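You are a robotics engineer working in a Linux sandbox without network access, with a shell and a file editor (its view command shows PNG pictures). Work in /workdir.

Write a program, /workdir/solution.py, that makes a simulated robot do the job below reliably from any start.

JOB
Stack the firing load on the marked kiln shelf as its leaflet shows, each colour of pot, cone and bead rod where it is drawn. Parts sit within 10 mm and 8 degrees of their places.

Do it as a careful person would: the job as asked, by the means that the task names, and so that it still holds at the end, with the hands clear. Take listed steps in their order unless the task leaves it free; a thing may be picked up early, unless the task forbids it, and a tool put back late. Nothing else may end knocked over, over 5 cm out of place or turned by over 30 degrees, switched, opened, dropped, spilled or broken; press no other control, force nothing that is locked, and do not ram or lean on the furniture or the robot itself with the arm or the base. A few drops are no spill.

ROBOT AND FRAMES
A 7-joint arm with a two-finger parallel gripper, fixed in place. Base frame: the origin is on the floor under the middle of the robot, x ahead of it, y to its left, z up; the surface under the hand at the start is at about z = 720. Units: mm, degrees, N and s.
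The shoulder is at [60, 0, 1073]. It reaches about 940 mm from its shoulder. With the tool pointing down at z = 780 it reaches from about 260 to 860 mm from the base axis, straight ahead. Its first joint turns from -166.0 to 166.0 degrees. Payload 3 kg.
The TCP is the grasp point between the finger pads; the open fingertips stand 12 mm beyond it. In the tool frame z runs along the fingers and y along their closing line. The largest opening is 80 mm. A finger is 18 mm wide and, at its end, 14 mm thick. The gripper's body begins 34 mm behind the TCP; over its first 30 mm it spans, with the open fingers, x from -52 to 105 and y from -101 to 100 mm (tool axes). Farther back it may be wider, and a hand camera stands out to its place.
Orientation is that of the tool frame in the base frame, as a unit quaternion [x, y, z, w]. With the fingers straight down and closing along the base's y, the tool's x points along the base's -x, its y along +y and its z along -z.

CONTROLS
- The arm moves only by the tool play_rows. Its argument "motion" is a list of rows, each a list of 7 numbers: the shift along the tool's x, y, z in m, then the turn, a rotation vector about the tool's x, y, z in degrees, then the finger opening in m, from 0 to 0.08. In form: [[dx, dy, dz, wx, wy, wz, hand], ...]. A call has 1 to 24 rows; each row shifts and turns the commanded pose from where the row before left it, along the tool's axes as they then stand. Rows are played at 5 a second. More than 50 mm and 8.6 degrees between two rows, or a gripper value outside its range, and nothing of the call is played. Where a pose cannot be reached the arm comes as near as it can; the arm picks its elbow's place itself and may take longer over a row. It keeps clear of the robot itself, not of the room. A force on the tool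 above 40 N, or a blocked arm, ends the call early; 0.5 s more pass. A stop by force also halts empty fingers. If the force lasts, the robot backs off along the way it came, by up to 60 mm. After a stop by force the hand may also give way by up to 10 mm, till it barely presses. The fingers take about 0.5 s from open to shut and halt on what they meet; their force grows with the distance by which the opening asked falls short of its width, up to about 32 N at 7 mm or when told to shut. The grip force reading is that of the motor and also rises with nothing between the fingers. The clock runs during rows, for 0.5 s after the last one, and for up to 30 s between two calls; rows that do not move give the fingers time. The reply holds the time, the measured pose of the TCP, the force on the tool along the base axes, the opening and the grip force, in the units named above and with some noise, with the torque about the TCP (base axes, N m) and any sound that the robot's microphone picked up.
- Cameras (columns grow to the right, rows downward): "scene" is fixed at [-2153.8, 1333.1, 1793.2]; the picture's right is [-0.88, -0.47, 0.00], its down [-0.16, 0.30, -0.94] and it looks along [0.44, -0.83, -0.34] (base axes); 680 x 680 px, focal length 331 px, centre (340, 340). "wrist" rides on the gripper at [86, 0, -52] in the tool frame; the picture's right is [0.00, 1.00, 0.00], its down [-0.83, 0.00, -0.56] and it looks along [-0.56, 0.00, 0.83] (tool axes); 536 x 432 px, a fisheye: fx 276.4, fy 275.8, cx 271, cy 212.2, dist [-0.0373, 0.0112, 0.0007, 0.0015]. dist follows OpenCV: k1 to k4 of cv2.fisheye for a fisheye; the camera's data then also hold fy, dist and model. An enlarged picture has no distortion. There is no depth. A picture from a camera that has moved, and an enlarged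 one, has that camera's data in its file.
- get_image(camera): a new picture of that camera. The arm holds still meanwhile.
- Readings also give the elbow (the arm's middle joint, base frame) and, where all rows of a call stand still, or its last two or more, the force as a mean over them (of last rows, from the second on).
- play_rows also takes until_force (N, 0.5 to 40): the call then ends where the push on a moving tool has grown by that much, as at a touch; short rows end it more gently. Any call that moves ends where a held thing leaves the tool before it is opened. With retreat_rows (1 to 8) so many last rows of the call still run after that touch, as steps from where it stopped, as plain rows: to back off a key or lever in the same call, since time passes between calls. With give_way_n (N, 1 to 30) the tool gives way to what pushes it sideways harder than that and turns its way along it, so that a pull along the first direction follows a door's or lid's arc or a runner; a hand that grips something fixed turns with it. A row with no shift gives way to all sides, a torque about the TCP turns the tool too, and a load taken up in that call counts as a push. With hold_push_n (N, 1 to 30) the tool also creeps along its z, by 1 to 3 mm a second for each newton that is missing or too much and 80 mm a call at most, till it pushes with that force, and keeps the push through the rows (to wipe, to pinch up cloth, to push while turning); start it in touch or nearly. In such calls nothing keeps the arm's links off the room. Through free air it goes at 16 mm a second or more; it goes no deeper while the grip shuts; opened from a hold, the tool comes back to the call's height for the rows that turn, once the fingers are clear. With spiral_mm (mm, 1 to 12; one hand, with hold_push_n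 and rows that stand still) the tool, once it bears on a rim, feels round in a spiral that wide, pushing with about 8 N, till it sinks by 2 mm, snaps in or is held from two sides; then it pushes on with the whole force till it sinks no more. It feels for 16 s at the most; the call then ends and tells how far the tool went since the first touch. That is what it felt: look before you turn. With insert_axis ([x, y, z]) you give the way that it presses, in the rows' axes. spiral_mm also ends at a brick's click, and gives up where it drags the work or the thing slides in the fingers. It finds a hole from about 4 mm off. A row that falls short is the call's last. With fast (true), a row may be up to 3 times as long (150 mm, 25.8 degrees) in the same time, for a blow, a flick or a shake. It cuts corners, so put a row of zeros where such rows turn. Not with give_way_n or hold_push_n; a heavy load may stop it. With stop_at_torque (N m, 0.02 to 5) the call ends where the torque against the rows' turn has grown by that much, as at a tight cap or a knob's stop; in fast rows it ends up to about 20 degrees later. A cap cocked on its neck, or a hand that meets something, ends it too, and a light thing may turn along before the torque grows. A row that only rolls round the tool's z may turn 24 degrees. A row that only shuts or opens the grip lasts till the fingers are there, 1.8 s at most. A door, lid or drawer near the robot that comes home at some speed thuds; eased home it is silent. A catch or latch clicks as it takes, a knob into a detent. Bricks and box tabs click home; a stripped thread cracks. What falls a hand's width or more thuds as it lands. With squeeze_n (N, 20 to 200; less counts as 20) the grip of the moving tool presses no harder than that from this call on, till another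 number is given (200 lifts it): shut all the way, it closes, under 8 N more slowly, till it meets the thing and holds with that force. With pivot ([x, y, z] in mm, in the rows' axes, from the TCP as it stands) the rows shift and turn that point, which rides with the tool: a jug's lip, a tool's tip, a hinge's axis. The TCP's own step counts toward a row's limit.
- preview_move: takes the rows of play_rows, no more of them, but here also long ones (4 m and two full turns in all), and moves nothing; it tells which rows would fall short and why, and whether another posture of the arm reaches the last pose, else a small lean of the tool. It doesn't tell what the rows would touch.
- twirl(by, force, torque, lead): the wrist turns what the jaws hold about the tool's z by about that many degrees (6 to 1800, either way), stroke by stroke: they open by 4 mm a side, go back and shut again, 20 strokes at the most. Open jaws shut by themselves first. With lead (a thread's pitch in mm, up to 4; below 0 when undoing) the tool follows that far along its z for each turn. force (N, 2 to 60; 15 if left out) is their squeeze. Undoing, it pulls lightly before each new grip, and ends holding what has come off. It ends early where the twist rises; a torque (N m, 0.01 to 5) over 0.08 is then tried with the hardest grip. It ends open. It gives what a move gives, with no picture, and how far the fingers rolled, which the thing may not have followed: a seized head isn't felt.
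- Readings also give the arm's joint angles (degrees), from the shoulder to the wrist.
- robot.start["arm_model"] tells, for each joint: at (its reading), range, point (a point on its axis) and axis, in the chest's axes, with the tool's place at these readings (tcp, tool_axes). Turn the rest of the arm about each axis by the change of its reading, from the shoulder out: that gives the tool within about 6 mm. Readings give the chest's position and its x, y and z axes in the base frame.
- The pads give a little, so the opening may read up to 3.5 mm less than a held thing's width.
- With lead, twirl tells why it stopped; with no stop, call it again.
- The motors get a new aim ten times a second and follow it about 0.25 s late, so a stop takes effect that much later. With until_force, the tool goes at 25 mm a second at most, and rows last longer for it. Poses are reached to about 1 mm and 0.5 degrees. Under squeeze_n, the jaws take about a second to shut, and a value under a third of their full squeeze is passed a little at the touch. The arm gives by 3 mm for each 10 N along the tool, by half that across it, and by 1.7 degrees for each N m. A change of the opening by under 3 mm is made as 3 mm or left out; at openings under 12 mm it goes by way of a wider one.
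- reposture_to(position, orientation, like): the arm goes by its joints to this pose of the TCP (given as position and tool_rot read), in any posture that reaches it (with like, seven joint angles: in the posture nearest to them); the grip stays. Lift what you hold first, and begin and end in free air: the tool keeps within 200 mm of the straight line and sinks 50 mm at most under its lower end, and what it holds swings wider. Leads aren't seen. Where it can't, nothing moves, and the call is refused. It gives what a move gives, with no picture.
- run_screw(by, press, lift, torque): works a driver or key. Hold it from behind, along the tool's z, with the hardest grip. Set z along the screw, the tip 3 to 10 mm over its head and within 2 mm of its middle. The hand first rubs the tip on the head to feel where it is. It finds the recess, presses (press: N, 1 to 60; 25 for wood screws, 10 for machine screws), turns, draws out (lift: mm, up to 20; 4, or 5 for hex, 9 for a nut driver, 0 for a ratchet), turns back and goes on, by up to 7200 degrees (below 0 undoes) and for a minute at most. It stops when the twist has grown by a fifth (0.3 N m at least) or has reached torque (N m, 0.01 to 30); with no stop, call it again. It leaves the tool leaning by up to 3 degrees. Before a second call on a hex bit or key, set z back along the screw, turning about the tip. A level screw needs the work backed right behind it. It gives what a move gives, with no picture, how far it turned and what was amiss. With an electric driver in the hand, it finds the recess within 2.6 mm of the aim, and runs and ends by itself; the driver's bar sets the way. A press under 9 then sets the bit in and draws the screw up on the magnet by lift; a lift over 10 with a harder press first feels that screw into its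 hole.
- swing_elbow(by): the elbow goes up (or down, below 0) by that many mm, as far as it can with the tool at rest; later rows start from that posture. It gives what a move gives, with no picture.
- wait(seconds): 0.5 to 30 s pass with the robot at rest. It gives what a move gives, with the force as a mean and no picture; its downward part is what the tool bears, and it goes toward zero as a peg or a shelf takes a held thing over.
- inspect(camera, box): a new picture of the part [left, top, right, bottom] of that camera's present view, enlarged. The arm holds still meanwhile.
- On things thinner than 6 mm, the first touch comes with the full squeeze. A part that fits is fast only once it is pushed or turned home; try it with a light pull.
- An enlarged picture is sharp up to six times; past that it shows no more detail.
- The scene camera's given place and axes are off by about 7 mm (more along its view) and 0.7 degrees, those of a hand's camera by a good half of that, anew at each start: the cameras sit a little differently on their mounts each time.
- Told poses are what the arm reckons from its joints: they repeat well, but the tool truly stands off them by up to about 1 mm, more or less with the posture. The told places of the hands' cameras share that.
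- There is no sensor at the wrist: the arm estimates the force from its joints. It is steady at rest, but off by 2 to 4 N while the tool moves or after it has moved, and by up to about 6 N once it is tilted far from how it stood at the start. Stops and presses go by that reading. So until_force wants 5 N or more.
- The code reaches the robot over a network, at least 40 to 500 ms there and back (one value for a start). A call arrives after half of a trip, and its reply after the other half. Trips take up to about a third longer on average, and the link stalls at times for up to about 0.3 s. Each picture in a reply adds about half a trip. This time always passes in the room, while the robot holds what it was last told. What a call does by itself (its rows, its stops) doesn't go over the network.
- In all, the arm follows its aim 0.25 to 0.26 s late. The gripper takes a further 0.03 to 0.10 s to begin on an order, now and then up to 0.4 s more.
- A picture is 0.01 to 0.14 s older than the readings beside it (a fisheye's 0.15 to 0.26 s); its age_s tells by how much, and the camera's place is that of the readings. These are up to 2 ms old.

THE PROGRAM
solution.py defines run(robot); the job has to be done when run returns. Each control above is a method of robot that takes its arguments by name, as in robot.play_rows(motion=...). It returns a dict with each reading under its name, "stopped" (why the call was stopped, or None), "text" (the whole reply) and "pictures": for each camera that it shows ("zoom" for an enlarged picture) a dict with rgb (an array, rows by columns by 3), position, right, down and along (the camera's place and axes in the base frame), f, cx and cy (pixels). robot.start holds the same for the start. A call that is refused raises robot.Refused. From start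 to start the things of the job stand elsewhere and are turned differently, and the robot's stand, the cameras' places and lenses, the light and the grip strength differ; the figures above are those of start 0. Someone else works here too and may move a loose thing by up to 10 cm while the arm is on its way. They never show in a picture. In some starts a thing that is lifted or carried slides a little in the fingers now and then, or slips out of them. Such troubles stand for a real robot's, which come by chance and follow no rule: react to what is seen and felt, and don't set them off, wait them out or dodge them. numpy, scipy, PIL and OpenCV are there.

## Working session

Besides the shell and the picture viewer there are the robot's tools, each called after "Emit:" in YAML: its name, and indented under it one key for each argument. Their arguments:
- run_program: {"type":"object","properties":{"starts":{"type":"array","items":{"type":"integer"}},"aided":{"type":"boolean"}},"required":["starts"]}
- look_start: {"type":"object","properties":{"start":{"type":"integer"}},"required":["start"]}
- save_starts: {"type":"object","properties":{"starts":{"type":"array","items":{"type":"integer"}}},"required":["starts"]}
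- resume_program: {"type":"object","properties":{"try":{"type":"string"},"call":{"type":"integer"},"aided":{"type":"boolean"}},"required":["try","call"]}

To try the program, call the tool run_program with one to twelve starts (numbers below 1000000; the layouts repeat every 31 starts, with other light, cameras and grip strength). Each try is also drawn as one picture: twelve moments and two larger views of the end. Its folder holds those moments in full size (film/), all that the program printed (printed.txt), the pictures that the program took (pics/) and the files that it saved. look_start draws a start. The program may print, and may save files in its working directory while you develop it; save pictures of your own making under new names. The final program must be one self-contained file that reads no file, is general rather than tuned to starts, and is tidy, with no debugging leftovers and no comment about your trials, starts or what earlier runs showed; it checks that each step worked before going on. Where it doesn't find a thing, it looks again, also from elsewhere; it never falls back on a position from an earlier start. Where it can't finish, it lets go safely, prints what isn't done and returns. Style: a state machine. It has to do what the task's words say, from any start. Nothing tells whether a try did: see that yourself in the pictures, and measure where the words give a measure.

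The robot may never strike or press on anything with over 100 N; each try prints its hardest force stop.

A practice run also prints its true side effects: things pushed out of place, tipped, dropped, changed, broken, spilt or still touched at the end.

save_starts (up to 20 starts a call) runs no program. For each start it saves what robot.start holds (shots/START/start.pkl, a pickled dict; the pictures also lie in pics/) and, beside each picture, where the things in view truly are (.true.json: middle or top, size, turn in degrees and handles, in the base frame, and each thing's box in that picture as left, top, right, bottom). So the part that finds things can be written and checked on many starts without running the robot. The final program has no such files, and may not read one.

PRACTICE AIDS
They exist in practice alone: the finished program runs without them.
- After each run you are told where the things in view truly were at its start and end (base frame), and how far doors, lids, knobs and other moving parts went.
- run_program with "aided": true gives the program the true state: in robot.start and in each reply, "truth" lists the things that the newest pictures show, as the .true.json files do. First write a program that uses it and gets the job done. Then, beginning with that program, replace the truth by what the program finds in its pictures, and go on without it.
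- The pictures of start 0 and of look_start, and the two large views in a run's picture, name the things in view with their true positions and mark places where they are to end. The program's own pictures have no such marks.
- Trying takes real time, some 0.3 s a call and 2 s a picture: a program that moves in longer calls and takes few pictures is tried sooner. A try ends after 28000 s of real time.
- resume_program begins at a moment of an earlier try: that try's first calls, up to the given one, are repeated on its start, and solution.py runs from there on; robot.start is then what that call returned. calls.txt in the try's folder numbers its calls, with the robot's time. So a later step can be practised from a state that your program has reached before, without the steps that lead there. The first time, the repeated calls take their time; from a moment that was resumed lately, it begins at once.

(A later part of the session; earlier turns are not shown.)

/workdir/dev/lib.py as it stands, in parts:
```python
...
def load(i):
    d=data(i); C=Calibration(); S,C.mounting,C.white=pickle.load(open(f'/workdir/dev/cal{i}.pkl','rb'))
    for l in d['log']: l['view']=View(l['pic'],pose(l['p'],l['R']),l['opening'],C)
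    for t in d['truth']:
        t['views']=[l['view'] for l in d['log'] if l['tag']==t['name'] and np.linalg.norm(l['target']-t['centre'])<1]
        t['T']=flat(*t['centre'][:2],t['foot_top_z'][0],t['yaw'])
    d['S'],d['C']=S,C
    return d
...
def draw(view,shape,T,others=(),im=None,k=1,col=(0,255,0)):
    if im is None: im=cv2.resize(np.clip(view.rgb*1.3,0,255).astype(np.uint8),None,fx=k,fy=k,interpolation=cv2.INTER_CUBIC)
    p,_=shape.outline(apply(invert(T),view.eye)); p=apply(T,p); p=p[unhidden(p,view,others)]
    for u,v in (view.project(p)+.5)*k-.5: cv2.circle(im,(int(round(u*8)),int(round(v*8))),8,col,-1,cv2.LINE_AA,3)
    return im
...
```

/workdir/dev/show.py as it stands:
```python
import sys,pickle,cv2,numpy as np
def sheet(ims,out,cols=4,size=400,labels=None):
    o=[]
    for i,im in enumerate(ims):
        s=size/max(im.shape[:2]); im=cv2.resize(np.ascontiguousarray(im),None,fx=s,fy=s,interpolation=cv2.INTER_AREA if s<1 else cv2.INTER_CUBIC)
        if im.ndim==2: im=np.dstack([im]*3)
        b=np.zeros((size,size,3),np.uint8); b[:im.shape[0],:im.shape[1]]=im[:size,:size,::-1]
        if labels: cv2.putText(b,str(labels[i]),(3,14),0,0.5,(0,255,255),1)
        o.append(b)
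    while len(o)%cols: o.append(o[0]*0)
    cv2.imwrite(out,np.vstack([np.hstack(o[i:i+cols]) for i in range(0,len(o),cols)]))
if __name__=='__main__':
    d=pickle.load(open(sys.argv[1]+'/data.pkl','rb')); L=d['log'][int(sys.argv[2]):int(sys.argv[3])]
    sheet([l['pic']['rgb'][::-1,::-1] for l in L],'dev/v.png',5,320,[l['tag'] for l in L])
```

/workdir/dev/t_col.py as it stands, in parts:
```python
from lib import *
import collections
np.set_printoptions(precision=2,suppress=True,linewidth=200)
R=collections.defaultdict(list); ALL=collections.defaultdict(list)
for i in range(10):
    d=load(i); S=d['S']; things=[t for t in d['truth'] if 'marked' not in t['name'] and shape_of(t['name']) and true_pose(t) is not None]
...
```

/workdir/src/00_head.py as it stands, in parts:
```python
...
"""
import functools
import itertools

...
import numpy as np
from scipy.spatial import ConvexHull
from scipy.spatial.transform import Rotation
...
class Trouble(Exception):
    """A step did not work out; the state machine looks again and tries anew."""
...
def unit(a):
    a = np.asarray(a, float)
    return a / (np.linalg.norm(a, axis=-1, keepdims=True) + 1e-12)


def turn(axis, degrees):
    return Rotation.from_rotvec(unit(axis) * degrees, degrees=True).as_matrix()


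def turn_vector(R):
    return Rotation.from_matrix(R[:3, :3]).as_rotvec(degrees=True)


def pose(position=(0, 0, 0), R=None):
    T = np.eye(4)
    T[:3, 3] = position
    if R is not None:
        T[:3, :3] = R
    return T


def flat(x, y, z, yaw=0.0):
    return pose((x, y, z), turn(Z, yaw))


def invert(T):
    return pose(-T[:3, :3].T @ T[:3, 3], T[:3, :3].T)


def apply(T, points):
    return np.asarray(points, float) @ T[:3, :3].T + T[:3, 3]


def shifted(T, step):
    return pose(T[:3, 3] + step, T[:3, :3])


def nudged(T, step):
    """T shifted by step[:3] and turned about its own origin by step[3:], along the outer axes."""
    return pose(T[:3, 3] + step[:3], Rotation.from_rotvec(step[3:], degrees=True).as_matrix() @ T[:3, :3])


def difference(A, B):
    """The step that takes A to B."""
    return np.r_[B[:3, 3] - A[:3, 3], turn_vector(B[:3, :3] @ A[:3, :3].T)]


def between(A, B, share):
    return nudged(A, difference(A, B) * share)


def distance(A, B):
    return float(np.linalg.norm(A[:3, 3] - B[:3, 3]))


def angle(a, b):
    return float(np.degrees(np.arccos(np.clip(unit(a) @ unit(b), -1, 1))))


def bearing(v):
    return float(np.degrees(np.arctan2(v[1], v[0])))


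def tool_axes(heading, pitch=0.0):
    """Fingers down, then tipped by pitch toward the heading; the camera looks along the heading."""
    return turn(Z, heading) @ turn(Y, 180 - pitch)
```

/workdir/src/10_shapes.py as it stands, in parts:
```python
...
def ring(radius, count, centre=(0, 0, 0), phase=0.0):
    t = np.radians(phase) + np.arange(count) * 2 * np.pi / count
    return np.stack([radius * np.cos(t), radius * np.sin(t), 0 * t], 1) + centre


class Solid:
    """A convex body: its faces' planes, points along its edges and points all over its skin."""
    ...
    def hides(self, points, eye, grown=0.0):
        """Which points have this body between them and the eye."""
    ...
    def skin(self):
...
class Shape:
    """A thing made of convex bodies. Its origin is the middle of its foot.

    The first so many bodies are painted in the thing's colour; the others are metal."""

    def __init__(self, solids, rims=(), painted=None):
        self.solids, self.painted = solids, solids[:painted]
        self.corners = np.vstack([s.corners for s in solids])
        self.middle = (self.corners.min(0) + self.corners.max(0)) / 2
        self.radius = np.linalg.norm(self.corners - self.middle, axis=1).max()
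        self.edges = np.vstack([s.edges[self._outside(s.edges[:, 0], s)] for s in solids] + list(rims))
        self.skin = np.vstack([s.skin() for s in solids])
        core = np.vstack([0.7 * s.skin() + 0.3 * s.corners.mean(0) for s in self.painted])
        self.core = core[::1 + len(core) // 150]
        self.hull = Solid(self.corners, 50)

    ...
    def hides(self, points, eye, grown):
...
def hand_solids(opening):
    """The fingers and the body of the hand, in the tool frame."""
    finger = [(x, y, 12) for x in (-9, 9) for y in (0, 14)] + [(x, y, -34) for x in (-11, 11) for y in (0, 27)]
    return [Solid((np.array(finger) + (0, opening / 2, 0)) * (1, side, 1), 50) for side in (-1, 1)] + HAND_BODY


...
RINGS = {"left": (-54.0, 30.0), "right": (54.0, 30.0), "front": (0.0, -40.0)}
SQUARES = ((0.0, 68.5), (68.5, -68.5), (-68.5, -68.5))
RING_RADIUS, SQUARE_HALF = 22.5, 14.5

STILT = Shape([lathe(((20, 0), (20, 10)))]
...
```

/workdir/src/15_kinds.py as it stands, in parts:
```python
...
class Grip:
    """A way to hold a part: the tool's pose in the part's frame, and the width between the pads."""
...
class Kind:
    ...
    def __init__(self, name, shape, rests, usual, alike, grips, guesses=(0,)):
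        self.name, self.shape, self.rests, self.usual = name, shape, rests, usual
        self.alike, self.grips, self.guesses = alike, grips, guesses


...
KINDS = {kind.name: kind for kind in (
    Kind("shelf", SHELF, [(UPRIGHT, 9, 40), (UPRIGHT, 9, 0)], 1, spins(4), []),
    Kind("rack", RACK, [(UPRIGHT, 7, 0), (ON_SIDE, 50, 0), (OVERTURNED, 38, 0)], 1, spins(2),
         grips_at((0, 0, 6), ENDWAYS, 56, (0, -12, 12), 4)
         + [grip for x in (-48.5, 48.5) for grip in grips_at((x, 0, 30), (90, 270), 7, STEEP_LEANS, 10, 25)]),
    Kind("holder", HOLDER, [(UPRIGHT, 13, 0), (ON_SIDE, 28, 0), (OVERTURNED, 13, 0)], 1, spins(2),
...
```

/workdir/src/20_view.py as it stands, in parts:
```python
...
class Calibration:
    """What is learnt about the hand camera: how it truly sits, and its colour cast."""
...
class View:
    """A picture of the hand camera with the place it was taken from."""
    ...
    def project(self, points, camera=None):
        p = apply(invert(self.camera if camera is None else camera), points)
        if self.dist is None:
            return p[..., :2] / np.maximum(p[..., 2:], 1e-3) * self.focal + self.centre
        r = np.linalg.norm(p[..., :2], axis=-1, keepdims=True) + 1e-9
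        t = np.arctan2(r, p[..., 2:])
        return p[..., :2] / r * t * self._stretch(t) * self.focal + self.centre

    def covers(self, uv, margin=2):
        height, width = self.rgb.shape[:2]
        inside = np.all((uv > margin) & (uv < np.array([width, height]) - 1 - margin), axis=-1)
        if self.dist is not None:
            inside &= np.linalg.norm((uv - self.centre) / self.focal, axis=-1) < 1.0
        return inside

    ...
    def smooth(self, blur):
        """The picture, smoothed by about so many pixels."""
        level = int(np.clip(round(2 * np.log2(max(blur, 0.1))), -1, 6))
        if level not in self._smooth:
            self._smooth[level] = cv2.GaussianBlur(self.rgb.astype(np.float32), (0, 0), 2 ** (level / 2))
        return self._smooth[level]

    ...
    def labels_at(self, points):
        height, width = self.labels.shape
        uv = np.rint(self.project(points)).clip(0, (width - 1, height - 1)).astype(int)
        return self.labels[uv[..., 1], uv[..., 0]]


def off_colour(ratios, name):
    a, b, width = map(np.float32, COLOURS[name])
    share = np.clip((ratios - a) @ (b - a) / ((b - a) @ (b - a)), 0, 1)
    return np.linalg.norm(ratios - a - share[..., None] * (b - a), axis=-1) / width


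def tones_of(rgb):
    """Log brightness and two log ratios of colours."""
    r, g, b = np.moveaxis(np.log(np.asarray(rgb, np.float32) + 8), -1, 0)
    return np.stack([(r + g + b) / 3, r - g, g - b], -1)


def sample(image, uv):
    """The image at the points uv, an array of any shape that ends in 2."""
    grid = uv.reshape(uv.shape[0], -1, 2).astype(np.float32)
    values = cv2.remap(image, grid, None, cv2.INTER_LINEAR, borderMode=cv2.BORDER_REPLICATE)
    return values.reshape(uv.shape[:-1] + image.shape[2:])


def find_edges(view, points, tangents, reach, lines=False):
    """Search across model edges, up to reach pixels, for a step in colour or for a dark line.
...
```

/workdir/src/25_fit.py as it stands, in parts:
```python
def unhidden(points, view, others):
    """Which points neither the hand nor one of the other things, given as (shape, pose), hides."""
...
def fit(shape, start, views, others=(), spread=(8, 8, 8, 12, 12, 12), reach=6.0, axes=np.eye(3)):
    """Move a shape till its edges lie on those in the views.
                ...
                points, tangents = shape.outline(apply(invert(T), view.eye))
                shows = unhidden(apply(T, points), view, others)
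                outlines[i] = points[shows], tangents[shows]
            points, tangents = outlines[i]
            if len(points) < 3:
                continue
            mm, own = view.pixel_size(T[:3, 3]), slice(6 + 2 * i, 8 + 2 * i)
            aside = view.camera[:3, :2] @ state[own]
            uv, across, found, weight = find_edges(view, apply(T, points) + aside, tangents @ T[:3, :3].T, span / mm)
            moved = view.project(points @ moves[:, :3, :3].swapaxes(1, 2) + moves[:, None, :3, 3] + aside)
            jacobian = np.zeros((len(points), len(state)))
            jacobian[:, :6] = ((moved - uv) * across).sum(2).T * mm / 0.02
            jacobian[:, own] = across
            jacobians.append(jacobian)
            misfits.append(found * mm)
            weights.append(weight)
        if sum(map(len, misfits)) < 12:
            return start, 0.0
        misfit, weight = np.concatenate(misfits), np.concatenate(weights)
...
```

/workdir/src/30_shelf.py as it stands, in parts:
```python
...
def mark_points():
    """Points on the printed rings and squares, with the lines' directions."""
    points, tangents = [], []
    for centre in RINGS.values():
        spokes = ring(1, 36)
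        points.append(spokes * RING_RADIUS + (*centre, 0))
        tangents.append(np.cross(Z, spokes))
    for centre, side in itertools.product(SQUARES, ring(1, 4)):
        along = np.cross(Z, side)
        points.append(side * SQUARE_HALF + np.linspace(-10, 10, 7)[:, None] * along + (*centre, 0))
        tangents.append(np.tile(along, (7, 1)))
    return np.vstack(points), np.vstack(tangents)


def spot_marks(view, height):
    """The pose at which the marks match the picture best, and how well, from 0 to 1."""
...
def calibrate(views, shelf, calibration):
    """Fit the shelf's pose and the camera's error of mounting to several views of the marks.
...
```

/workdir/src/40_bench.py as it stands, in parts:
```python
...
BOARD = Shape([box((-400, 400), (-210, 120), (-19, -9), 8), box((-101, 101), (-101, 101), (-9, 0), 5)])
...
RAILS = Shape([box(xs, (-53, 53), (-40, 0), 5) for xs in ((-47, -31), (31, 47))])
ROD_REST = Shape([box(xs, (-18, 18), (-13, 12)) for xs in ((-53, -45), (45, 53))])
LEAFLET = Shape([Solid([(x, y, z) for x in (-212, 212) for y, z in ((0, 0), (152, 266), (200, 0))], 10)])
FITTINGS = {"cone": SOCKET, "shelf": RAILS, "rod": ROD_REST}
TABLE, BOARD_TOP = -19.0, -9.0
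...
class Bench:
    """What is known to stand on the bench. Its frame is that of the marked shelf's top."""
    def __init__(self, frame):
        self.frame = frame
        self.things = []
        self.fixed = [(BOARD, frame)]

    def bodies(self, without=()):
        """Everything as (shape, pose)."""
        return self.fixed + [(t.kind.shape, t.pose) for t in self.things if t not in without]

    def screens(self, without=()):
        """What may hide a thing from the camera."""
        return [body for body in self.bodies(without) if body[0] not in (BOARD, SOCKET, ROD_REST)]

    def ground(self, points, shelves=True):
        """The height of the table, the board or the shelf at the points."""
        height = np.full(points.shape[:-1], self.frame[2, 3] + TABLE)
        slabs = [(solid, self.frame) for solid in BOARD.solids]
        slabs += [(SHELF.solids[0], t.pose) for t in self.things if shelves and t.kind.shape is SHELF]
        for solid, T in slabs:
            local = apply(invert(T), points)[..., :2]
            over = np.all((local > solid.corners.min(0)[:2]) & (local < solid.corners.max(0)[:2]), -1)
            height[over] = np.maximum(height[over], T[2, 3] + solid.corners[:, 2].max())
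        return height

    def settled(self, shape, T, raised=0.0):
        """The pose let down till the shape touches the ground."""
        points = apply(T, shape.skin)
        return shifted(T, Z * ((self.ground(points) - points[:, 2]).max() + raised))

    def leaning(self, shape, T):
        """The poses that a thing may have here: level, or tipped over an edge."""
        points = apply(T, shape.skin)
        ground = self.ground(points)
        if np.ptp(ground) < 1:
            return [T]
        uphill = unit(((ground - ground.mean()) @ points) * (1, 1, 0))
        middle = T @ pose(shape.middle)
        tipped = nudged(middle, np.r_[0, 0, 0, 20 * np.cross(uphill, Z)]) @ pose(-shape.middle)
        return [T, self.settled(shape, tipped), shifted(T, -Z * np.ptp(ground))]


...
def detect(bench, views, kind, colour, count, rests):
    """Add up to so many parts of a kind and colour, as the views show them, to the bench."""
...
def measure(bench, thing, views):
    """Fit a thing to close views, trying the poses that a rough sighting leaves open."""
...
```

```bash
cd /workdir
python3 - <<'E'
s=open('src/10_shapes.py').read()
s=s.replace('''        self.middle = (self.corners.min(0) + self.corners.max(0)) / 2
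''','''        self.middle = np.r_[self.corners[:, :2].mean(0), (self.corners[:, 2].min() + self.corners[:, 2].max()) / 2]
''')
s=s.replace('''    The first so many bodies are painted in the thing's colour; the others are metal."""

''','''    The first so many bodies are painted in the thing's colour; the others are metal."""

    printed = False

''')
open('src/10_shapes.py','w').write(s)
s=open('src/40_bench.py').read()
s=s.replace('''        tipped = nudged(middle, np.r_[0, 0, 0, 20 * np.cross(uphill, Z)]) @ pose(-shape.middle)
        return [T, self.settled(shape, tipped), shifted(T, -Z * np.ptp(ground))]''','''        tipped = [nudged(middle, np.r_[0, 0, 0, by * np.cross(uphill, Z)]) @ pose(-shape.middle) for by in (17, 30)]
        return [T, shifted(T, -Z * np.ptp(ground))] + [self.settled(shape, P) for P in tipped]''')
open('src/40_bench.py','w').write(s)
s=open('src/25_fit.py').read()
s=s.replace('''            uv, across, found, weight = find_edges(view, apply(T, points) + aside, tangents @ T[:3, :3].T, span / mm)
''','''            uv, across, found, weight = find_edges(
                view, apply(T, points) + aside, tangents @ T[:3, :3].T, span / mm, shape.printed)
''')
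open('src/25_fit.py','w').write(s)
E
cat > src/45_leaflet.py <<'E'
# ---------------------------------------------------------------------------------- the leaflet

class Page:
    """The frames printed round the leaflet's panels, from the middle of its lower edge."""

    printed = True
    middle = np.array([0.0, 140.0, 0.0])
    lean = pose(R=turn(X, 61))

    def __init__(self):
        rows, columns = (8.4, 96.2, 183.9, 270.6), (-200.6, -100.3, 0.0, 100.3, 200.6)
        lines = [((x, y, 0), X) for y in rows for x in np.linspace(-194, 194, 40)]
        lines += [((x, y, 0), Y) for i, x in enumerate(columns) for y in np.arange(14 + 88 * (i % 2), 268, 8.0)]
        self.points, self.tangents = np.array(lines).swapaxes(0, 1)

    def outline(self, eye):
        return self.points, self.tangents


PAGE = Page()

# Where the page draws the coloured parts, and the colours to choose from: the pots in step 3, the
# cones in the finished load and the rods in the view from above.
DRAWN = {
    "pot": ({"left": (36.9, 239.6), "right": (68.8, 232.7), "front": (45.5, 224.2)}, 4.0, ("green", "blue", "pink")),
    "cone": ({"left": (-117.1, 59.4), "middle": (-106.7, 56.9), "right": (-96.8, 54.5)}, 1.0,
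             ("red", "yellow", "grey")),
    "rod": ({"back": (100.5, 65.6), "front": (100.5, 53.2)}, 1.5, ("purple", "orange"))}


def spot_page(view, frame):
    """The pose of the leaflet's page behind the board, and how much of its frames the view bears out."""
    lines = cv2.morphologyEx(tones_of(view.smooth(0.7))[..., 0], cv2.MORPH_BLACKHAT, np.ones((5, 5)))
    lines = cv2.GaussianBlur(np.minimum(lines, 0.1), (0, 0), 2.0)
    feet = np.array(list(itertools.product(np.arange(-200, 200, 4.0), np.arange(125, 260, 4.0), [TABLE])))
    guesses = []
    for yaw in np.arange(-18, 18.1, 1.5):
        points = feet[:, None] + apply(flat(0, 0, 0, yaw) @ PAGE.lean, PAGE.points[::3])
        scores = sample(lines, view.project(apply(frame, points))).mean(1)
        guesses.append((scores.max(), frame @ flat(*feet[scores.argmax()], yaw) @ PAGE.lean))
    best = sorted(guesses, key=lambda guess: -guess[0])[:3]
    return max((fit(PAGE, T, [view], spread=(10, 10, 5, 2, 2, 3)) for _, T in best), key=lambda f: f[1])


def read_colours(view, page, name):
    """Which colour of a part the page draws at which place; None if that is not plain."""
    spots, radius, colours = DRAWN[name]
    misfits = {}
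    for place, spot in spots.items():
        points = apply(page, np.vstack([ring(r * radius, 8, (*spot, 0)) for r in (0.4, 1.0)]))
        ratios = tones_of(sample(view.smooth(0.7), view.project(points)[None]))[0, :, 1:]
        seen = np.median(ratios, 0) - view.calibration.white
        misfits[place] = {colour: off_colour(seen, colour) * COLOURS[colour][2] for colour in colours}
    ranked = sorted((sum(misfits[place][colour] for place, colour in zip(spots, order)), order)
                    for order in itertools.permutations(colours))
    return dict(zip(spots, ranked[0][1])) if ranked[1][0] > ranked[0][0] + 0.3 else None


class Slot:
    """A place that a part has to end in. on: the slots whose parts it covers."""

    def __init__(self, step, name, colour, where, T, on=()):
        self.step, self.kind, self.colour, self.pose, self.on = step, KINDS[name], colour, T, on
        self.title = f"{colour} {name} ({where})"

    def suits(self, thing):
        return thing.kind is self.kind and thing.colour == self.colour

    def miss(self, thing):
        """How far a thing is from this place, and by how much it is turned against it."""
        gap = np.linalg.norm(thing.middle - apply(self.pose, self.kind.shape.middle))
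        turned = min(np.linalg.norm(turn_vector(invert(self.pose @ same) @ thing.pose)) for same in self.kind.alike)
        if self.kind.name in ("pot", "rod"):
            own = 2 if self.kind.name == "pot" else 0
            turned = angle(thing.pose[:3, own], self.pose[:3, own])
            turned = turned if self.kind.name == "pot" else min(turned, 180 - turned)
        return gap, turned


def loading_order(frame, colours):
    """The slots of the load, in the order of the leaflet's steps."""
    def slot(step, name, colour, where, spot, on=()):
        return Slot(step, name, colour, where, frame @ pose(spot), on)

    stilts = {where: slot(2, "stilt", "clay", where, (*at, 0)) for where, at in RINGS.items()}
    pots = [slot(3, "pot", colours["pot"][where], where, (*at, 15), [stilts[where]]) for where, at in RINGS.items()]
    posts = [slot(4, "post", "tan", where, (*at, 0)) for where, at in SQUARES.items()]
    lower = [*stilts.values(), *pots, *posts]
    shelf = slot(5, "shelf", "white", "on the posts", (0, 0, 70), lower)
    rack = slot(6, "rack", "tan", "back", (0, 35, 79), [shelf])
    holder = slot(6, "holder", "clay", "front", (0, -50, 79), [shelf])
    cones = [slot(7, "cone", colours["cone"][where], where, (u, -50, 79 + HOLE_FLOOR), [holder])
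             for where, u in (("left", -32), ("middle", 0), ("right", 32))]
    rods = [slot(8, "rod", colours["rod"][where], where, (0, 35 + v, 79 + ROD_IN_NOTCH), [rack])
            for where, v in (("front", -16), ("back", 16))]
    return [*lower, shelf, rack, holder, *cones, *rods]


E
python3 - <<'E'
s=open('/workdir/src/10_shapes.py').read()
s=s.replace('SQUARES = ((0.0, 68.5), (68.5, -68.5), (-68.5, -68.5))','SQUARES = {"back": (0.0, 68.5), "right": (68.5, -68.5), "left": (-68.5, -68.5)}')
s=s.replace('RING_RADIUS, SQUARE_HALF = 22.5, 14.5','RING_RADIUS, SQUARE_HALF = 22.5, 14.5\nHOLE_FLOOR, ROD_IN_NOTCH = 4.0, 29.5')
open('/workdir/src/10_shapes.py','w').write(s)
s=open('/workdir/src/30_shelf.py').read()
s=s.replace('itertools.product(SQUARES, ring','itertools.product(SQUARES.values(), ring')
open('/workdir/src/30_shelf.py','w').write(s)
E
cd dev; cat > t_leaf.py <<'E'
from lib import *
ims=[]
for i in range(10):
    d=load(i); vs=[l['view'] for l in d['log'] if l['tag']=='leaf']; t0=time.time()
    T,q=spot_page(vs[0],d['S']); t0=time.time()-t0
    T2,q2=fit(PAGE,T,vs,spread=(10,10,10,3,3,3),reach=3); L=invert(d['S'])@T2
    print(i,round(q,2),(invert(d['S'])@T)[:3,3],round(q2,2),L[:3,3],round(bearing(L[:3,0]),1),round(angle(L[:3,1],Z),1),[''.join(c[0] for c in (read_colours(vs[0],T,n) or {0:'-'}).values()) for n in DRAWN],round(t0,1))
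    if i in (2,5):
        im=draw(vs[0],PAGE,T,k=2)
        for n in DRAWN:
            for sp in DRAWN[n][0].values(): cv2.circle(im,tuple(int(x) for x in (vs[0].project(apply(T,(*sp,0)))+.5)*2),2,(0,255,255),-1)
        ims.append(im[::-1,::-1][150:800,50:1000])
sheet(ims,'v.png',2,950)
E
python3 t_leaf.py
```

```text
0 0.78 [-34.99 172.8  -14.68] 0.78 [-34.91 172.62 -14.46] -8.9 29.5 ['bgp', 'ryg', 'po'] 0.7
1 0.81 [-14.26 136.16 -14.07] 0.8 [-13.78 136.16 -14.25] -0.1 29.6 ['bgp', 'ryg', 'po'] 0.6
2 0.89 [ -3.21 168.73 -14.14] 0.88 [ -2.98 168.53 -14.21] -1.6 29.5 ['bgp', 'ryg', 'po'] 0.6
3 0.9 [-24.21 170.49 -15.08] 0.9 [-23.94 170.4  -14.81] -7.8 29.5 ['bgp', 'ryg', 'po'] 0.6
4 0.89 [-22.15 144.01 -14.31] 0.9 [-21.91 144.19 -14.56] -0.3 29.6 ['bgp', 'ryg', 'po'] 0.6
5 0.87 [-76.15 149.74 -15.16] 0.87 [-75.85 149.78 -15.07] 4.0 29.5 ['bgp', 'ryg', 'po'] 0.6
6 0.89 [-24.49 165.76 -14.85] 0.88 [-24.25 165.69 -14.88] -5.1 29.5 ['bgp', 'ryg', 'po'] 0.6
7 0.84 [-32.71 148.11 -14.74] 0.83 [-32.42 148.14 -14.69] 1.9 29.5 ['bgp', 'ryg', 'po'] 0.6
8 0.87 [-41.45 169.21 -14.61] 0.87 [-41.27 168.96 -14.61] 1.1 29.5 ['bgp', 'ryg', 'po'] 0.7
9 0.9 [-83.21 172.36 -14.88] 0.89 [-83.03 172.35 -14.76] -7.2 29.5 ['bgp', 'ryg', 'po'] 0.6
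```

View /workdir/dev/v.png

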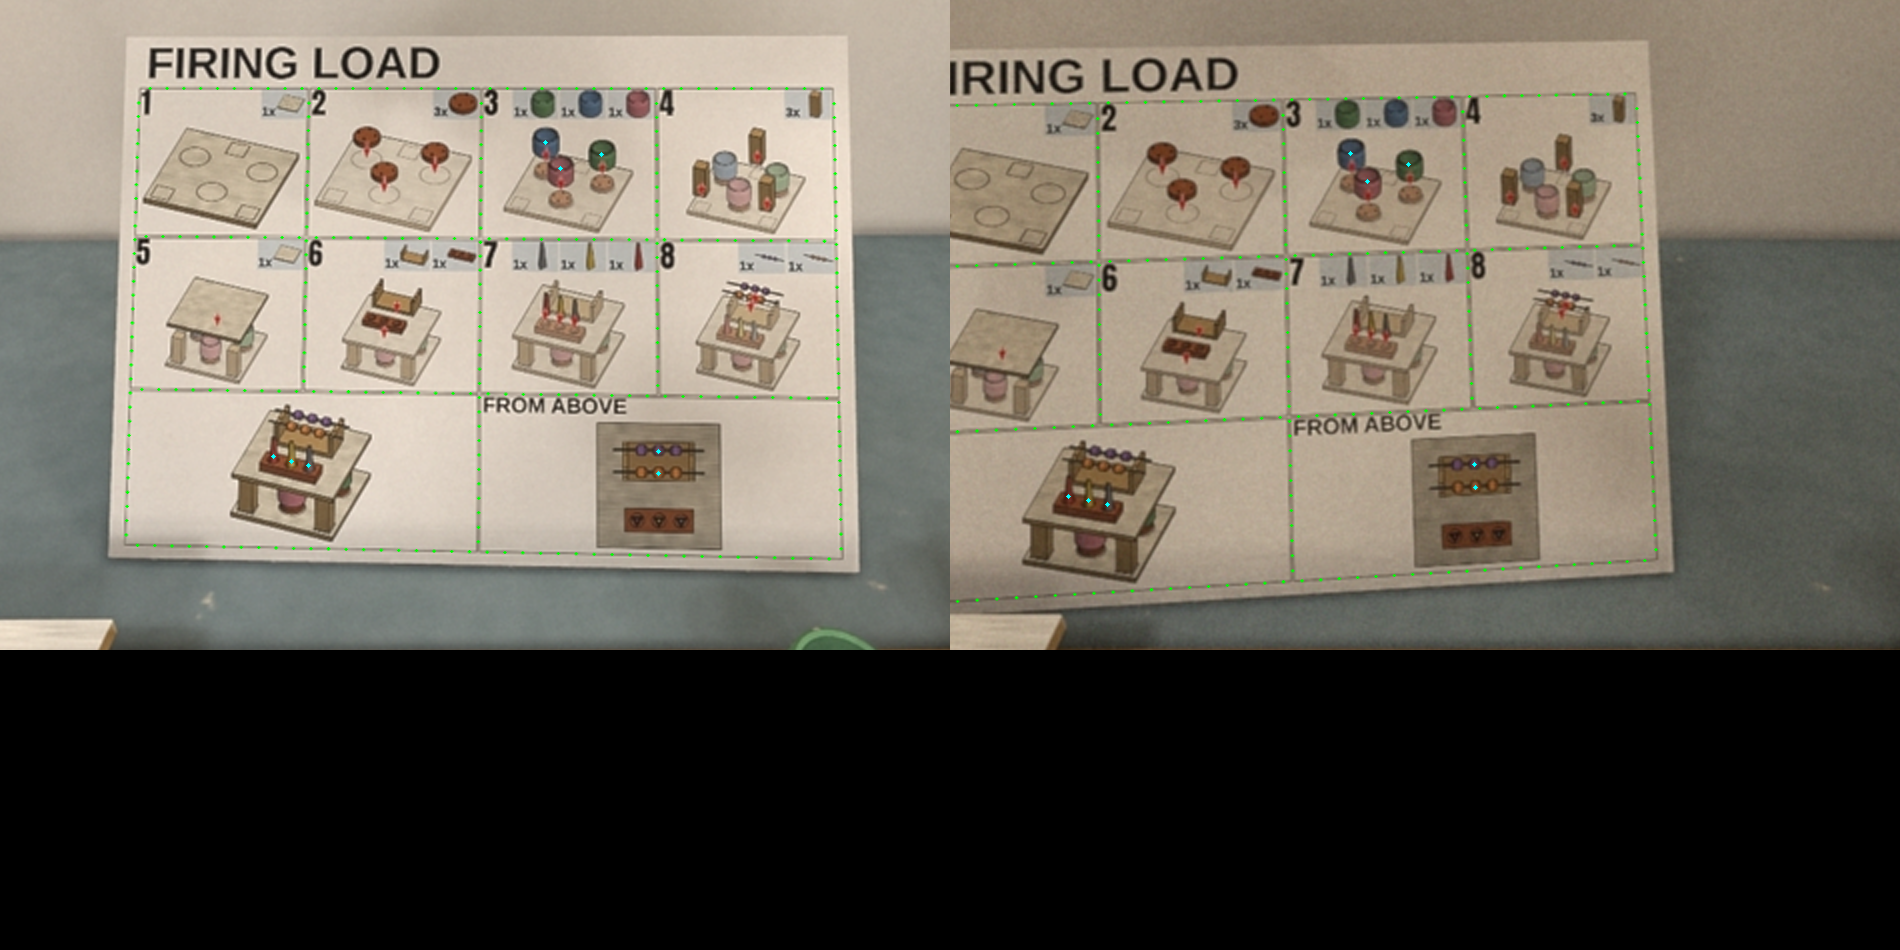

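```bash
cd /workdir; sed -i 's/turn(X, 61))/turn(X, 60.5))/; s/np.arange(125, 260, 4.0), \[TABLE\]/np.arange(110, 250, 4.0), [TABLE + 4]/' src/45_leaflet.py
sed -i 's/for y, z in ((0, 0), (152, 266), (200, 0))/for y, z in ((-4, -4), (146, 262), (195, -4))/' src/40_bench.py
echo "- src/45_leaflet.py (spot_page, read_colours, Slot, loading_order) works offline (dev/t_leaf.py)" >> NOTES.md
cat > src/50_arm.py <<'E'
# ---------------------------------------------------------------------------------- the arm

class Chain:
    """The arm's joints: where they put the tool, and which angles reach a pose."""

    def __init__(self, start):
        model, axes = start["arm_model"], np.array(start["chest axes"]).T
        chest = pose(start["chest position"], axes)
        self.at = np.array(model["at"])
        self.low, self.high = np.array(model["range"]).T + [[7], [-7]]
        self.points, self.axes = apply(chest, model["point"]), unit(np.array(model["axis"]) @ axes.T)
        tool_frame = Rotation.from_matrix(axes @ np.array(model["tool_axes"]).T).as_matrix()
        self.tool = pose(apply(chest, model["tcp"]), tool_frame)
        self.shoulder, elbow, wrist = self.points[[1, 3, 5]]
        self.stretch = np.linalg.norm(elbow - self.shoulder) + np.linalg.norm(wrist - elbow)
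        x, y, z = apply(invert(self.tool), wrist)
        self.wrist_back, self.wrist_aside = -z, np.hypot(x, y)

    def forward(self, joints):
        """The tool's pose, and a point on each joint's axis with that axis."""
        turns = Rotation.from_rotvec(self.axes * np.radians(joints - self.at)[:, None]).as_matrix()
        R, shift, points, axes = np.eye(3), np.zeros(3), np.zeros((7, 3)), np.zeros((7, 3))
        for i in range(7):
            points[i], axes[i] = R @ self.points[i] + shift, R @ self.axes[i]
            R = R @ turns[i]
            shift = points[i] - R @ self.points[i]
        return pose(shift, R) @ self.tool, points, axes

    def spare_reach(self, tools):
        """By how much the arm could stretch further at these poses."""
        along = tools[..., :3, 2]
        way = tools[..., :3, 3] - self.wrist_back * along - self.shoulder
        ahead = (way * along).sum(-1)
        return self.stretch - np.hypot(ahead, np.linalg.norm(np.cross(way, along), axis=-1) - self.wrist_aside)

    def roll(self, tools):
        """About how far the last joint stands from the middle of its range at these poses."""
        way, side = tools[..., :2, 3] - self.shoulder[:2], tools[..., :2, 1]
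        last = np.degrees(np.arctan2(way[..., 1], way[..., 0]) - np.arctan2(-side[..., 0], side[..., 1]))
        return (last - (self.low[6] + self.high[6]) / 2 + 180) % 360 - 180

    def solve(self, T, seed):
        """Angles near the seed that reach a pose with the elbow up and off the joints' stops, or None."""
        joints = np.array(seed, float)
        middle, half = (self.low + self.high) / 2, (self.high - self.low) / 2
        for k in range(60):
            tool, points, axes = self.forward(joints)
            error = difference(tool, T) * np.r_[[1 / 300] * 3, [np.pi / 180] * 3]
            size = np.linalg.norm(error)
            if k > 16 and size < 1e-3:
                return joints if abs(joints[2]) < 55 else None
            jacobian = np.vstack([np.cross(axes, tool[:3, 3] - points).T / 300, axes.T])
            inverse = jacobian.T @ np.linalg.inv(jacobian @ jacobian.T + (1e-4 + 0.02 * min(size, 1)) * np.eye(6))
            wish = -0.45 * ((joints - middle) / half) ** 7
            wish[2] -= 0.15 * np.radians(joints[2])
            step = inverse @ error + (k < 16) * (wish - inverse @ (jacobian @ wish))
            step *= min(1, 0.5 / (np.abs(step).max() + 1e-9))
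            joints = np.clip(joints + np.degrees(step), self.low, self.high)
        return None

    def posture(self, T):
        """The natural angles for a pose, or None."""
        if self.spare_reach(T) < 12:
            return None
        last = np.clip(self.roll(T) + (self.low[6] + self.high[6]) / 2, self.low[6], self.high[6])
        return self.solve(T, [bearing(T[:3, 3] - self.shoulder), 10, 0, 120, 0, 50, last])

    def forearm(self, joints):
        """The centres of balls, 62 mm in radius, that cover the wrist and the forearm."""
        _, points, axes = self.forward(joints)
        elbow, wrist = points[3], points[5]
        return np.array([wrist, wrist + 70 * axes[5], 0.75 * wrist + 0.25 * elbow + 50 * axes[5], (wrist + elbow) / 2])


class Arm:
    """The robot's controls, in terms of poses."""

    def __init__(self, robot):
        self.robot, self.reading = robot, dict(robot.start)
        self.chain, self.calibration = Chain(robot.start), Calibration()
        self.width = 80.0
        self.lens = self._view(robot.start["pictures"]["wrist"])
        self.camera_in_tool = invert(self.tool) @ self.lens.told

    @property
    def tool(self):
        return pose(self.reading["position"], Rotation.from_quat(self.reading["tool_rot"]).as_matrix())

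    @property
    def joints(self):
        return np.array(self.reading["joint angles"], float)

    @property
    def opening(self):
        return float(np.clip(self.reading["opening"], 0, 80))

    def _call(self, control, **arguments):
        try:
            reply = getattr(self.robot, control)(**arguments)
        except self.robot.Refused as refusal:
            raise Trouble(f"{control} was refused: {refusal}") from None
        self.reading.update(reply)
        return reply.get("stopped")

    def _view(self, picture):
        return View(picture, self.tool, self.opening, self.calibration)

    def follow(self, path, **how):
        """Play a list of (pose, opening); returns why the arm stopped short, or None."""
        rows, last = [], self.tool
        for T, self.width in path:
            step = invert(last) @ T
            rows.append([float(x) for x in (*step[:3, 3] / 1000, *turn_vector(step), self.width / 1000)])
            last = T
        for first in range(0, len(rows), 24):
            if stopped := self._call("play_rows", motion=rows[first:first + 24], **how):
                return stopped
        return None

    def move(self, T, step=30.0, **how):
        """Go straight to a pose, so many mm a row; returns why the arm stopped short, or None."""
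        start, change = self.tool, difference(self.tool, T)
        count = int(max(np.linalg.norm(change[:3]) / step, np.linalg.norm(change[3:]) / min(6, step / 2))) + 1
        return self.follow([(between(start, T, (k + 1) / count), self.width) for k in range(count)], **how)

    def go(self, T, step=30.0, **how):
        """Go straight to a pose, and get there."""
        if stopped := self.move(T, step, **how):
            raise Trouble(f"the arm stopped: {stopped}")
        if distance(self.tool, T) > 8:
            raise Trouble("the arm fell short of a pose")

    def swing(self, T, joints):
        """Go to a pose by the joints."""
        quaternion = Rotation.from_matrix(T[:3, :3]).as_quat().tolist()
        if stopped := self._call("reposture_to", position=T[:3, 3].tolist(), orientation=quaternion,
                                 like=joints.tolist()):
            raise Trouble(f"the arm stopped: {stopped}")

    def set_fingers(self, width):
        if abs(width - self.width) > 0.1:
            self.follow([(self.tool, width)] * 3)

    def picture(self, point=None, radius=0.0):
        """A view of the hand camera at rest: the whole of it, or enlarged round a point."""
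        self._call("wait", seconds=0.5)
        if point is None:
            self._call("get_image", camera="wrist")
            return self._view(self.reading["pictures"]["wrist"])
        camera = self.tool @ self.camera_in_tool @ self.calibration.mounting
        size = np.array(self.lens.rgb.shape[1::-1])
        half = np.clip(self.lens.focal[0] * np.arctan2(radius, np.linalg.norm(point - camera[:3, 3])), 46, 190)
        centre = np.clip(self.lens.project(point, camera), half, size - half)
        self._call("inspect", camera="wrist", box=[int(x) for x in (*(centre - half), *(centre + half))])
        return self._view(self.reading["pictures"]["zoom"])

    def viewpoint(self, target, heading, lean, away, aim):
        """The tool's pose at which the camera sees a target from so far away and so far off the vertical.

        aim is the angle between the line of sight and the fingers."""
        R = tool_axes(heading, lean - aim)
        return pose(target - away * tool_axes(heading, lean)[:, 2] - R @ self.camera_in_tool[:3, 3], R)


E
cat > src/60_plan.py <<'E'
# ---------------------------------------------------------------------------------- planning

HOVER = 60.0
MOST_TILT = 62.0


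def backed(tool, by):
    return tool @ pose((0, 0, -by))


@functools.cache
def hand_skin(opening):
    """Points on the hand that may meet the ground, set 3 mm out sideways."""
    fingers = [Solid(finger.corners + 3 * np.sign(finger.corners - finger.corners.mean(0)) * (1, 1, 0), 7).skin()
               for finger in hand_solids(opening)[:2]]
    return np.vstack(fingers + [Solid(solid.corners, 25).skin() for solid in HAND_BODY])


class Space:
    """Tells how much room the hand, the arm and a carried part have among the things on the bench."""

    def __init__(self, bench, chain, without=()):
        self.bench, self.chain = bench, chain
        clouds = [apply(T, shape.skin) for shape, T in bench.bodies(without) if shape not in (BOARD, SHELF)]
        self.cloud = np.vstack(clouds + [apply(bench.frame, BOARD.corners)[:1]])
        self.shelves = not any(thing.kind.shape is SHELF for thing in without)

    def over_ground(self, points):
        return float((points[:, 2] - self.bench.ground(points, self.shelves)).min())

    def near(self, T, middle, radius):
        """The points of things within a radius of a point, in the frame T in which that is given."""
        close = (np.abs(self.cloud - apply(T, middle)) < radius).all(1)
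        return apply(invert(T), self.cloud[close])

    def hand_room(self, tool, opening):
        """The hand's gap to the things, up to 30 mm, and its height over the ground."""
        opening, points = round(opening), self.near(tool, (0, 0, -110), 200)
        points = points[(np.abs(points[:, :2]) < 135).all(1) & (points[:, 2] < 42)]
        gap = min(solid.gap(points).min(initial=30) for solid in hand_solids(opening))
        return gap, self.over_ground(apply(tool, hand_skin(opening)))

    def part_room(self, shape, T):
        points = self.near(T, shape.middle, shape.radius + 30)
        return min(solid.gap(points).min(initial=30) for solid in shape.solids)

    def arm_room(self, joints):
        balls = self.chain.forearm(joints)
        gap = min(np.linalg.norm(self.cloud[::5] - ball, axis=1).min() for ball in balls)
        return min(gap, self.over_ground(balls)) - 62

    def room(self, joints, opening, load=None):
        """The least room at a posture; load is (shape, pose in the hand)."""
        tool = self.chain.forward(joints)[0]
        rooms = [*self.hand_room(tool, opening), self.arm_room(joints)]
        if load:
            shape, T = load[0], tool @ load[1]
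            rooms += [self.part_room(shape, T), self.over_ground(apply(T, shape.skin[::7]))]
        return min(rooms)

    def stance(self, tool, width, margins):
        """The cost of having the open fingers round a part and the opening to use, or None."""
        options = []
        for k, margin in enumerate(margins):
            opening = min(width + margin, 80)
            gap, height = self.hand_room(tool, opening)
            if gap > 1.5 and height > 0.7:
                on_the_way = [self.hand_room(T, opening) for T in (backed(tool, 25), backed(tool, HOVER),
                                                                   shifted(tool, 30 * Z))]
                gap, height = np.min(on_the_way + [(gap, height)], 0)
                options += [(max(0, 10 - gap) ** 2 / 4 + 4 * k, opening)] * bool(gap > 1.5 and height > 0.7)
            if options and gap >= 10:
                break
        joints = self.chain.posture(tool) if options else None
        if joints is None or self.arm_room(joints) < 8:
            return None
        if any(self.chain.solve(T, joints) is None for T in (backed(tool, HOVER), shifted(tool, HOVER * Z))):
            return None
        cost, opening = min(options)
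        return cost + (joints[2] / 20) ** 2, opening

    def awkwardness(self, tools):
        """A quick cost of tool poses: for their tilt, their roll and the arm's stretch."""
        tilt = np.degrees(np.arccos(np.clip(-tools[..., 2, 2], -1, 1)))
        spare = self.chain.spare_reach(tools)
        cost = tilt ** 2 / 100 + (self.chain.roll(tools) / 75) ** 2 + (np.maximum(50 - spare, 0) / 12) ** 2
        return np.where((tilt < MOST_TILT) & (spare > 15), cost, np.inf)


class Move:
    """How to take a part from where it is to a goal."""

    def __init__(self, cost, grip, pick_opening, goal, release_opening):
        self.cost, self.grip, self.goal = cost, grip, goal
        self.pick_opening, self.release_opening = pick_opening, release_opening


def plan_move(space, thing, goals, held=None):
    """The cheapest move of a thing to one of the goals, or None; held is its grip if it is in the hand."""
    kind, stances = thing.kind, {}
    grips = [held] if held else kind.grips
    in_part = np.array([grip.tool for grip in grips])
    picks = thing.pose @ in_part
    ends = (np.array(goals)[:, None] @ np.array(kind.alike)).reshape(-1, 4, 4)
    places = ends[:, None] @ in_part
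    rough = space.awkwardness(places) + [grip.cost for grip in grips] + (0 if held else space.awkwardness(picks))

    def stance(tool, width, margins):
        key = ((tool[:3] * (20, 20, 20, 1)).round() + 0.0).tobytes(), width, margins
        if key not in stances:
            stances[key] = space.stance(tool, width, margins)
        return stances[key]

    best = None
    for end, g in zip(*np.unravel_index(np.argsort(rough, axis=None), rough.shape)):
        if rough[end, g] >= (best.cost - 1 if best else np.inf) or len(stances) > 700:
            break
        pick = (0, 0) if held else stance(picks[g], grips[g].width, (16, 10, 6))
        place = pick and stance(places[end, g], grips[g].width, (10, 6, 3.5))
        if place and (best is None or rough[end, g] + pick[0] + place[0] < best.cost):
            best = Move(rough[end, g] + pick[0] + place[0], grips[g], pick[1], ends[end], place[1])
    return best


def free_spots(space, near, radius):
    """A few places on the board, clear of the load and of the plain shelf's way, with room for a part."""
    frame = space.bench.frame
    spots = np.array([(u, v, BOARD_TOP) for u in range(-360, 361, 15) for v in range(-170, 81, 15)], float)
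    inside = np.minimum(400 - np.abs(spots[:, 0]), 165 - np.abs(spots[:, 1] + 45))
    aside = np.maximum(spots[:, 0] - 110, -115 - spots[:, 1])
    spots = apply(frame, spots)
    gaps = cKDTree(space.cloud[:, :2]).query(spots[:, :2])[0]
    costs = np.linalg.norm(spots - near, axis=1) / 15 - np.minimum(gaps - radius, 60)
    costs += np.abs(np.linalg.norm(spots[:, :2], axis=1) - 560) / 8
    costs[(np.minimum(inside, aside) < radius + 5) | (gaps < radius + 10)] = np.inf
    chosen = []
    while len(chosen) < 4 and costs.min() < np.inf:
        chosen.append(spots[costs.argmin()])
        costs[np.linalg.norm(spots - chosen[-1], axis=1) < 60] = np.inf
    return chosen


def plan_parking(space, thing, held=None):
    """A move that sets a thing down on a free spot, standing if that can be done; or None."""
    shape = thing.kind.shape
    for R, _, raised in thing.kind.rests:
        corners = (shape.corners - shape.middle) @ R.T
        foot = pose(-Z * corners[:, 2].min(), R) @ pose(-shape.middle)
        spots = free_spots(space, thing.middle, np.linalg.norm(corners[:, :2], axis=1).max())
        goals = [flat(*spot, yaw) @ foot for spot in spots for yaw in range(0, 360, 30)]
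        if goals and not raised and (move := plan_move(space, thing, goals, held)):
            return move
    return None


def plan_route(space, joints, opening, target, load=None):
    """Ways to a pose, the lowest first, that are clear: each as its two upper corners and the angles there."""
    chain, level = space.chain, space.bench.frame[2, 3]
    tool, last = chain.forward(joints)[0], chain.posture(target)
    if last is None:
        return
    needed = min(22, space.room(joints, opening, load) - 2, space.room(last, opening, load) - 2)
    for height in level + np.array([0, 90, 120, 150, 180, 220, 260, 310, 370]):
        up, over = (shifted(T, Z * max(0, height - T[2, 3])) for T in (tool, target))
        first = joints if distance(up, tool) < 1 else chain.solve(up, joints)
        second = chain.solve(over, last)
        if first is not None and second is not None:
            shares = np.linspace(0, 1, int(np.abs(second - first).max() / 3) + 3)
            if all(space.room(first + share * (second - first), opening, load) >= needed for share in shares):
                yield up, over, second


E
sed -i 's/from scipy.spatial import ConvexHull/from scipy.spatial import ConvexHull, cKDTree/' src/00_head.py
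cat > src/70_job.py <<'E'
# ---------------------------------------------------------------------------------- the job

GOOD_FIT = 0.55
STOCK = ("shelf", "rack", "holder", "pot", "post", "stilt", "cone", "rod")


class Job:
    """The state machine. Each state is a method that does its step, checks it and returns the next state."""

    def __init__(self, robot):
        self.arm = Arm(robot)
        self.bench = self.rough_frame = None
        self.slots = []
        self.slot = self.thing = self.move = self.in_hand = None
        self.parking = False
        self.rounds = collections.Counter()
        self.checked = set()

    def run(self):
        state, troubles = self.find_shelf, 0
        while state:
            try:
                state = state()
            except Trouble as trouble:
                print(f"{state.__name__}: {trouble}")
                troubles += 1
                state = None if state == self.finish else self.recover if troubles < 30 else self.finish
        self.report()

    # ------------------------------------------------------------------ getting about and looking

    def space(self, without=()):
        carried = [self.thing] if self.in_hand is not None else []
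        return Space(self.bench, self.arm.chain, [*without, *carried])

    def travel(self, target):
        """Go to a pose by the lowest way that is clear; False if there is none."""
        arm = self.arm
        load = None if self.in_hand is None else (self.thing.kind.shape, self.in_hand)
        for up, over, joints in plan_route(self.space(), arm.joints, arm.opening, target, load):
            if distance(up, arm.tool) > 1:
                arm.go(up)
            arm.swing(over, joints)
            if distance(over, target) > 1:
                arm.go(target)
            return True
        return False

    def look(self, target, ways, radius=None):
        """A view of a target from the first of the ways, each (heading, lean, away, aim), that is open."""
        arm, space = self.arm, self.space()
        for way in ways:
            tool = arm.viewpoint(target, *way)
            joints = arm.chain.posture(tool)
            if joints is not None and space.room(joints, arm.opening) > 25 and self.travel(tool):
                return arm.picture(None if radius is None else target, radius)
        return None

    def look_round(self, thing, count=2):
        """Close views of a thing from different sides, as little hidden as can be."""
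        shape, target, others = thing.kind.shape, thing.middle, self.bench.screens([thing])
        points, away = apply(thing.pose, shape.core), 190 + 1.2 * shape.radius
        outward = bearing(target) + 17 * self.rounds["survey"]

        def sight(way):
            return tool_axes(*way[:2])[:, 2]

        def hidden(way):
            eye = target - away * sight(way)
            behind = [s.hides(apply(invert(T), points), apply(invert(T), eye), 3) for s, T in others]
            return round(5 * np.any(behind + [np.zeros(len(points), bool)], 0).mean())

        ways = sorted(((outward + side, lean, away, aim) for lean, aim in ((30, 28), (42, 28), (30, 10), (15, 28))
                       for side in (-45, 45, -90, 90, 0, 135, -135, 180)), key=hidden)
        views = []
        while len(views) < count:
            ways = [way for way in ways if all(angle(sight(way), target - view.eye) > 30 for view in views)]
            view = self.look(target, ways, shape.radius + 22)
            if view is None:
                raise Trouble(f"no view of the {thing.kind.name} can be had")
            views.append(view)
        return views

    def refit(self, thing, views, spread, reach=5.0):
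        """Fit a thing that is known fairly well to new views; False if they do not bear it out."""
        merit, T = best_fit(thing.kind, thing.colour, [thing.pose], views, self.bench.screens([thing]),
                            spread=spread, reach=reach)
        if merit > GOOD_FIT:
            thing.pose = T
        return merit > GOOD_FIT

    def filling(self, slot, gap=6.0, turned=6.0):
        """The thing that is in a slot, or None."""
        fits = [t for t in self.bench.things if slot.suits(t) and np.all(np.less(slot.miss(t), (gap, turned)))]
        return fits[0] if fits else None

    # ------------------------------------------------------------------ finding things

    def find_shelf(self):
        arm = self.arm
        arm.go(shifted(arm.tool, Z * max(0, 1100 - arm.tool[2, 3])))
        best = (0.0, None)
        for heading, out in ((30, 600), (-15, 600), (5, 520), (65, 560), (-50, 560), (100, 560), (-85, 560)):
            tool = arm.viewpoint(turn(Z, heading) @ (out, 0, 720), heading, 12, 500, 24)
            if (joints := arm.chain.posture(tool)) is not None:
                arm.swing(tool, joints)
                best = max(best, spot_marks(arm.picture(), 720 - TABLE), key=lambda found: found[0])
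            if best[0] > 0.5:
                break
        if best[0] < 0.25:
            raise Trouble("the marked shelf is not in sight")
        self.rough_frame = best[1]
        return self.calibrate_camera

    def calibrate_camera(self):
        """Look at the marks from several sides, keeping well clear of where the leaflet may stand."""
        frame = self.rough_frame
        self.bench = Bench(frame)
        self.bench.fixed += [(LEAFLET, frame @ pose((u, 135, TABLE))) for u in (-100, 100)]
        ahead = bearing(frame[:3, 1])
        ways = ((0, 0, 300, 30), (0, 40, 300, 40), (75, 25, 280, 30), (-75, 25, 280, 20), (160, 10, 260, 30),
                (20, 15, 190, 35))
        views = [self.look(frame[:3, 3], [(ahead + side + more, *rest) for more in (0, -15, 15)], 135)
                 for side, *rest in ways]
        views = [view for view in views if view]
        frame, share = calibrate(views, frame, self.arm.calibration) if len(views) > 3 else (frame, 0)
        if share < 0.7:
            raise Trouble("the shelf's marks do not fit the views")
        self.bench.frame, self.bench.fixed[0] = frame, (BOARD, frame)
        return self.read_leaflet

    def read_leaflet(self):
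        frame = self.bench.frame
        for side, u in ((0, -30), (15, -30), (-15, 30), (0, -100), (0, 100)):
            ways = [(bearing(frame[:3, 1]) + side, lean, 400, 26) for lean in (55, 45, 35)]
            view = self.look(apply(frame, (u, 235, 115)), ways, 270)
            page, support = spot_page(view, frame) if view else (None, 0)
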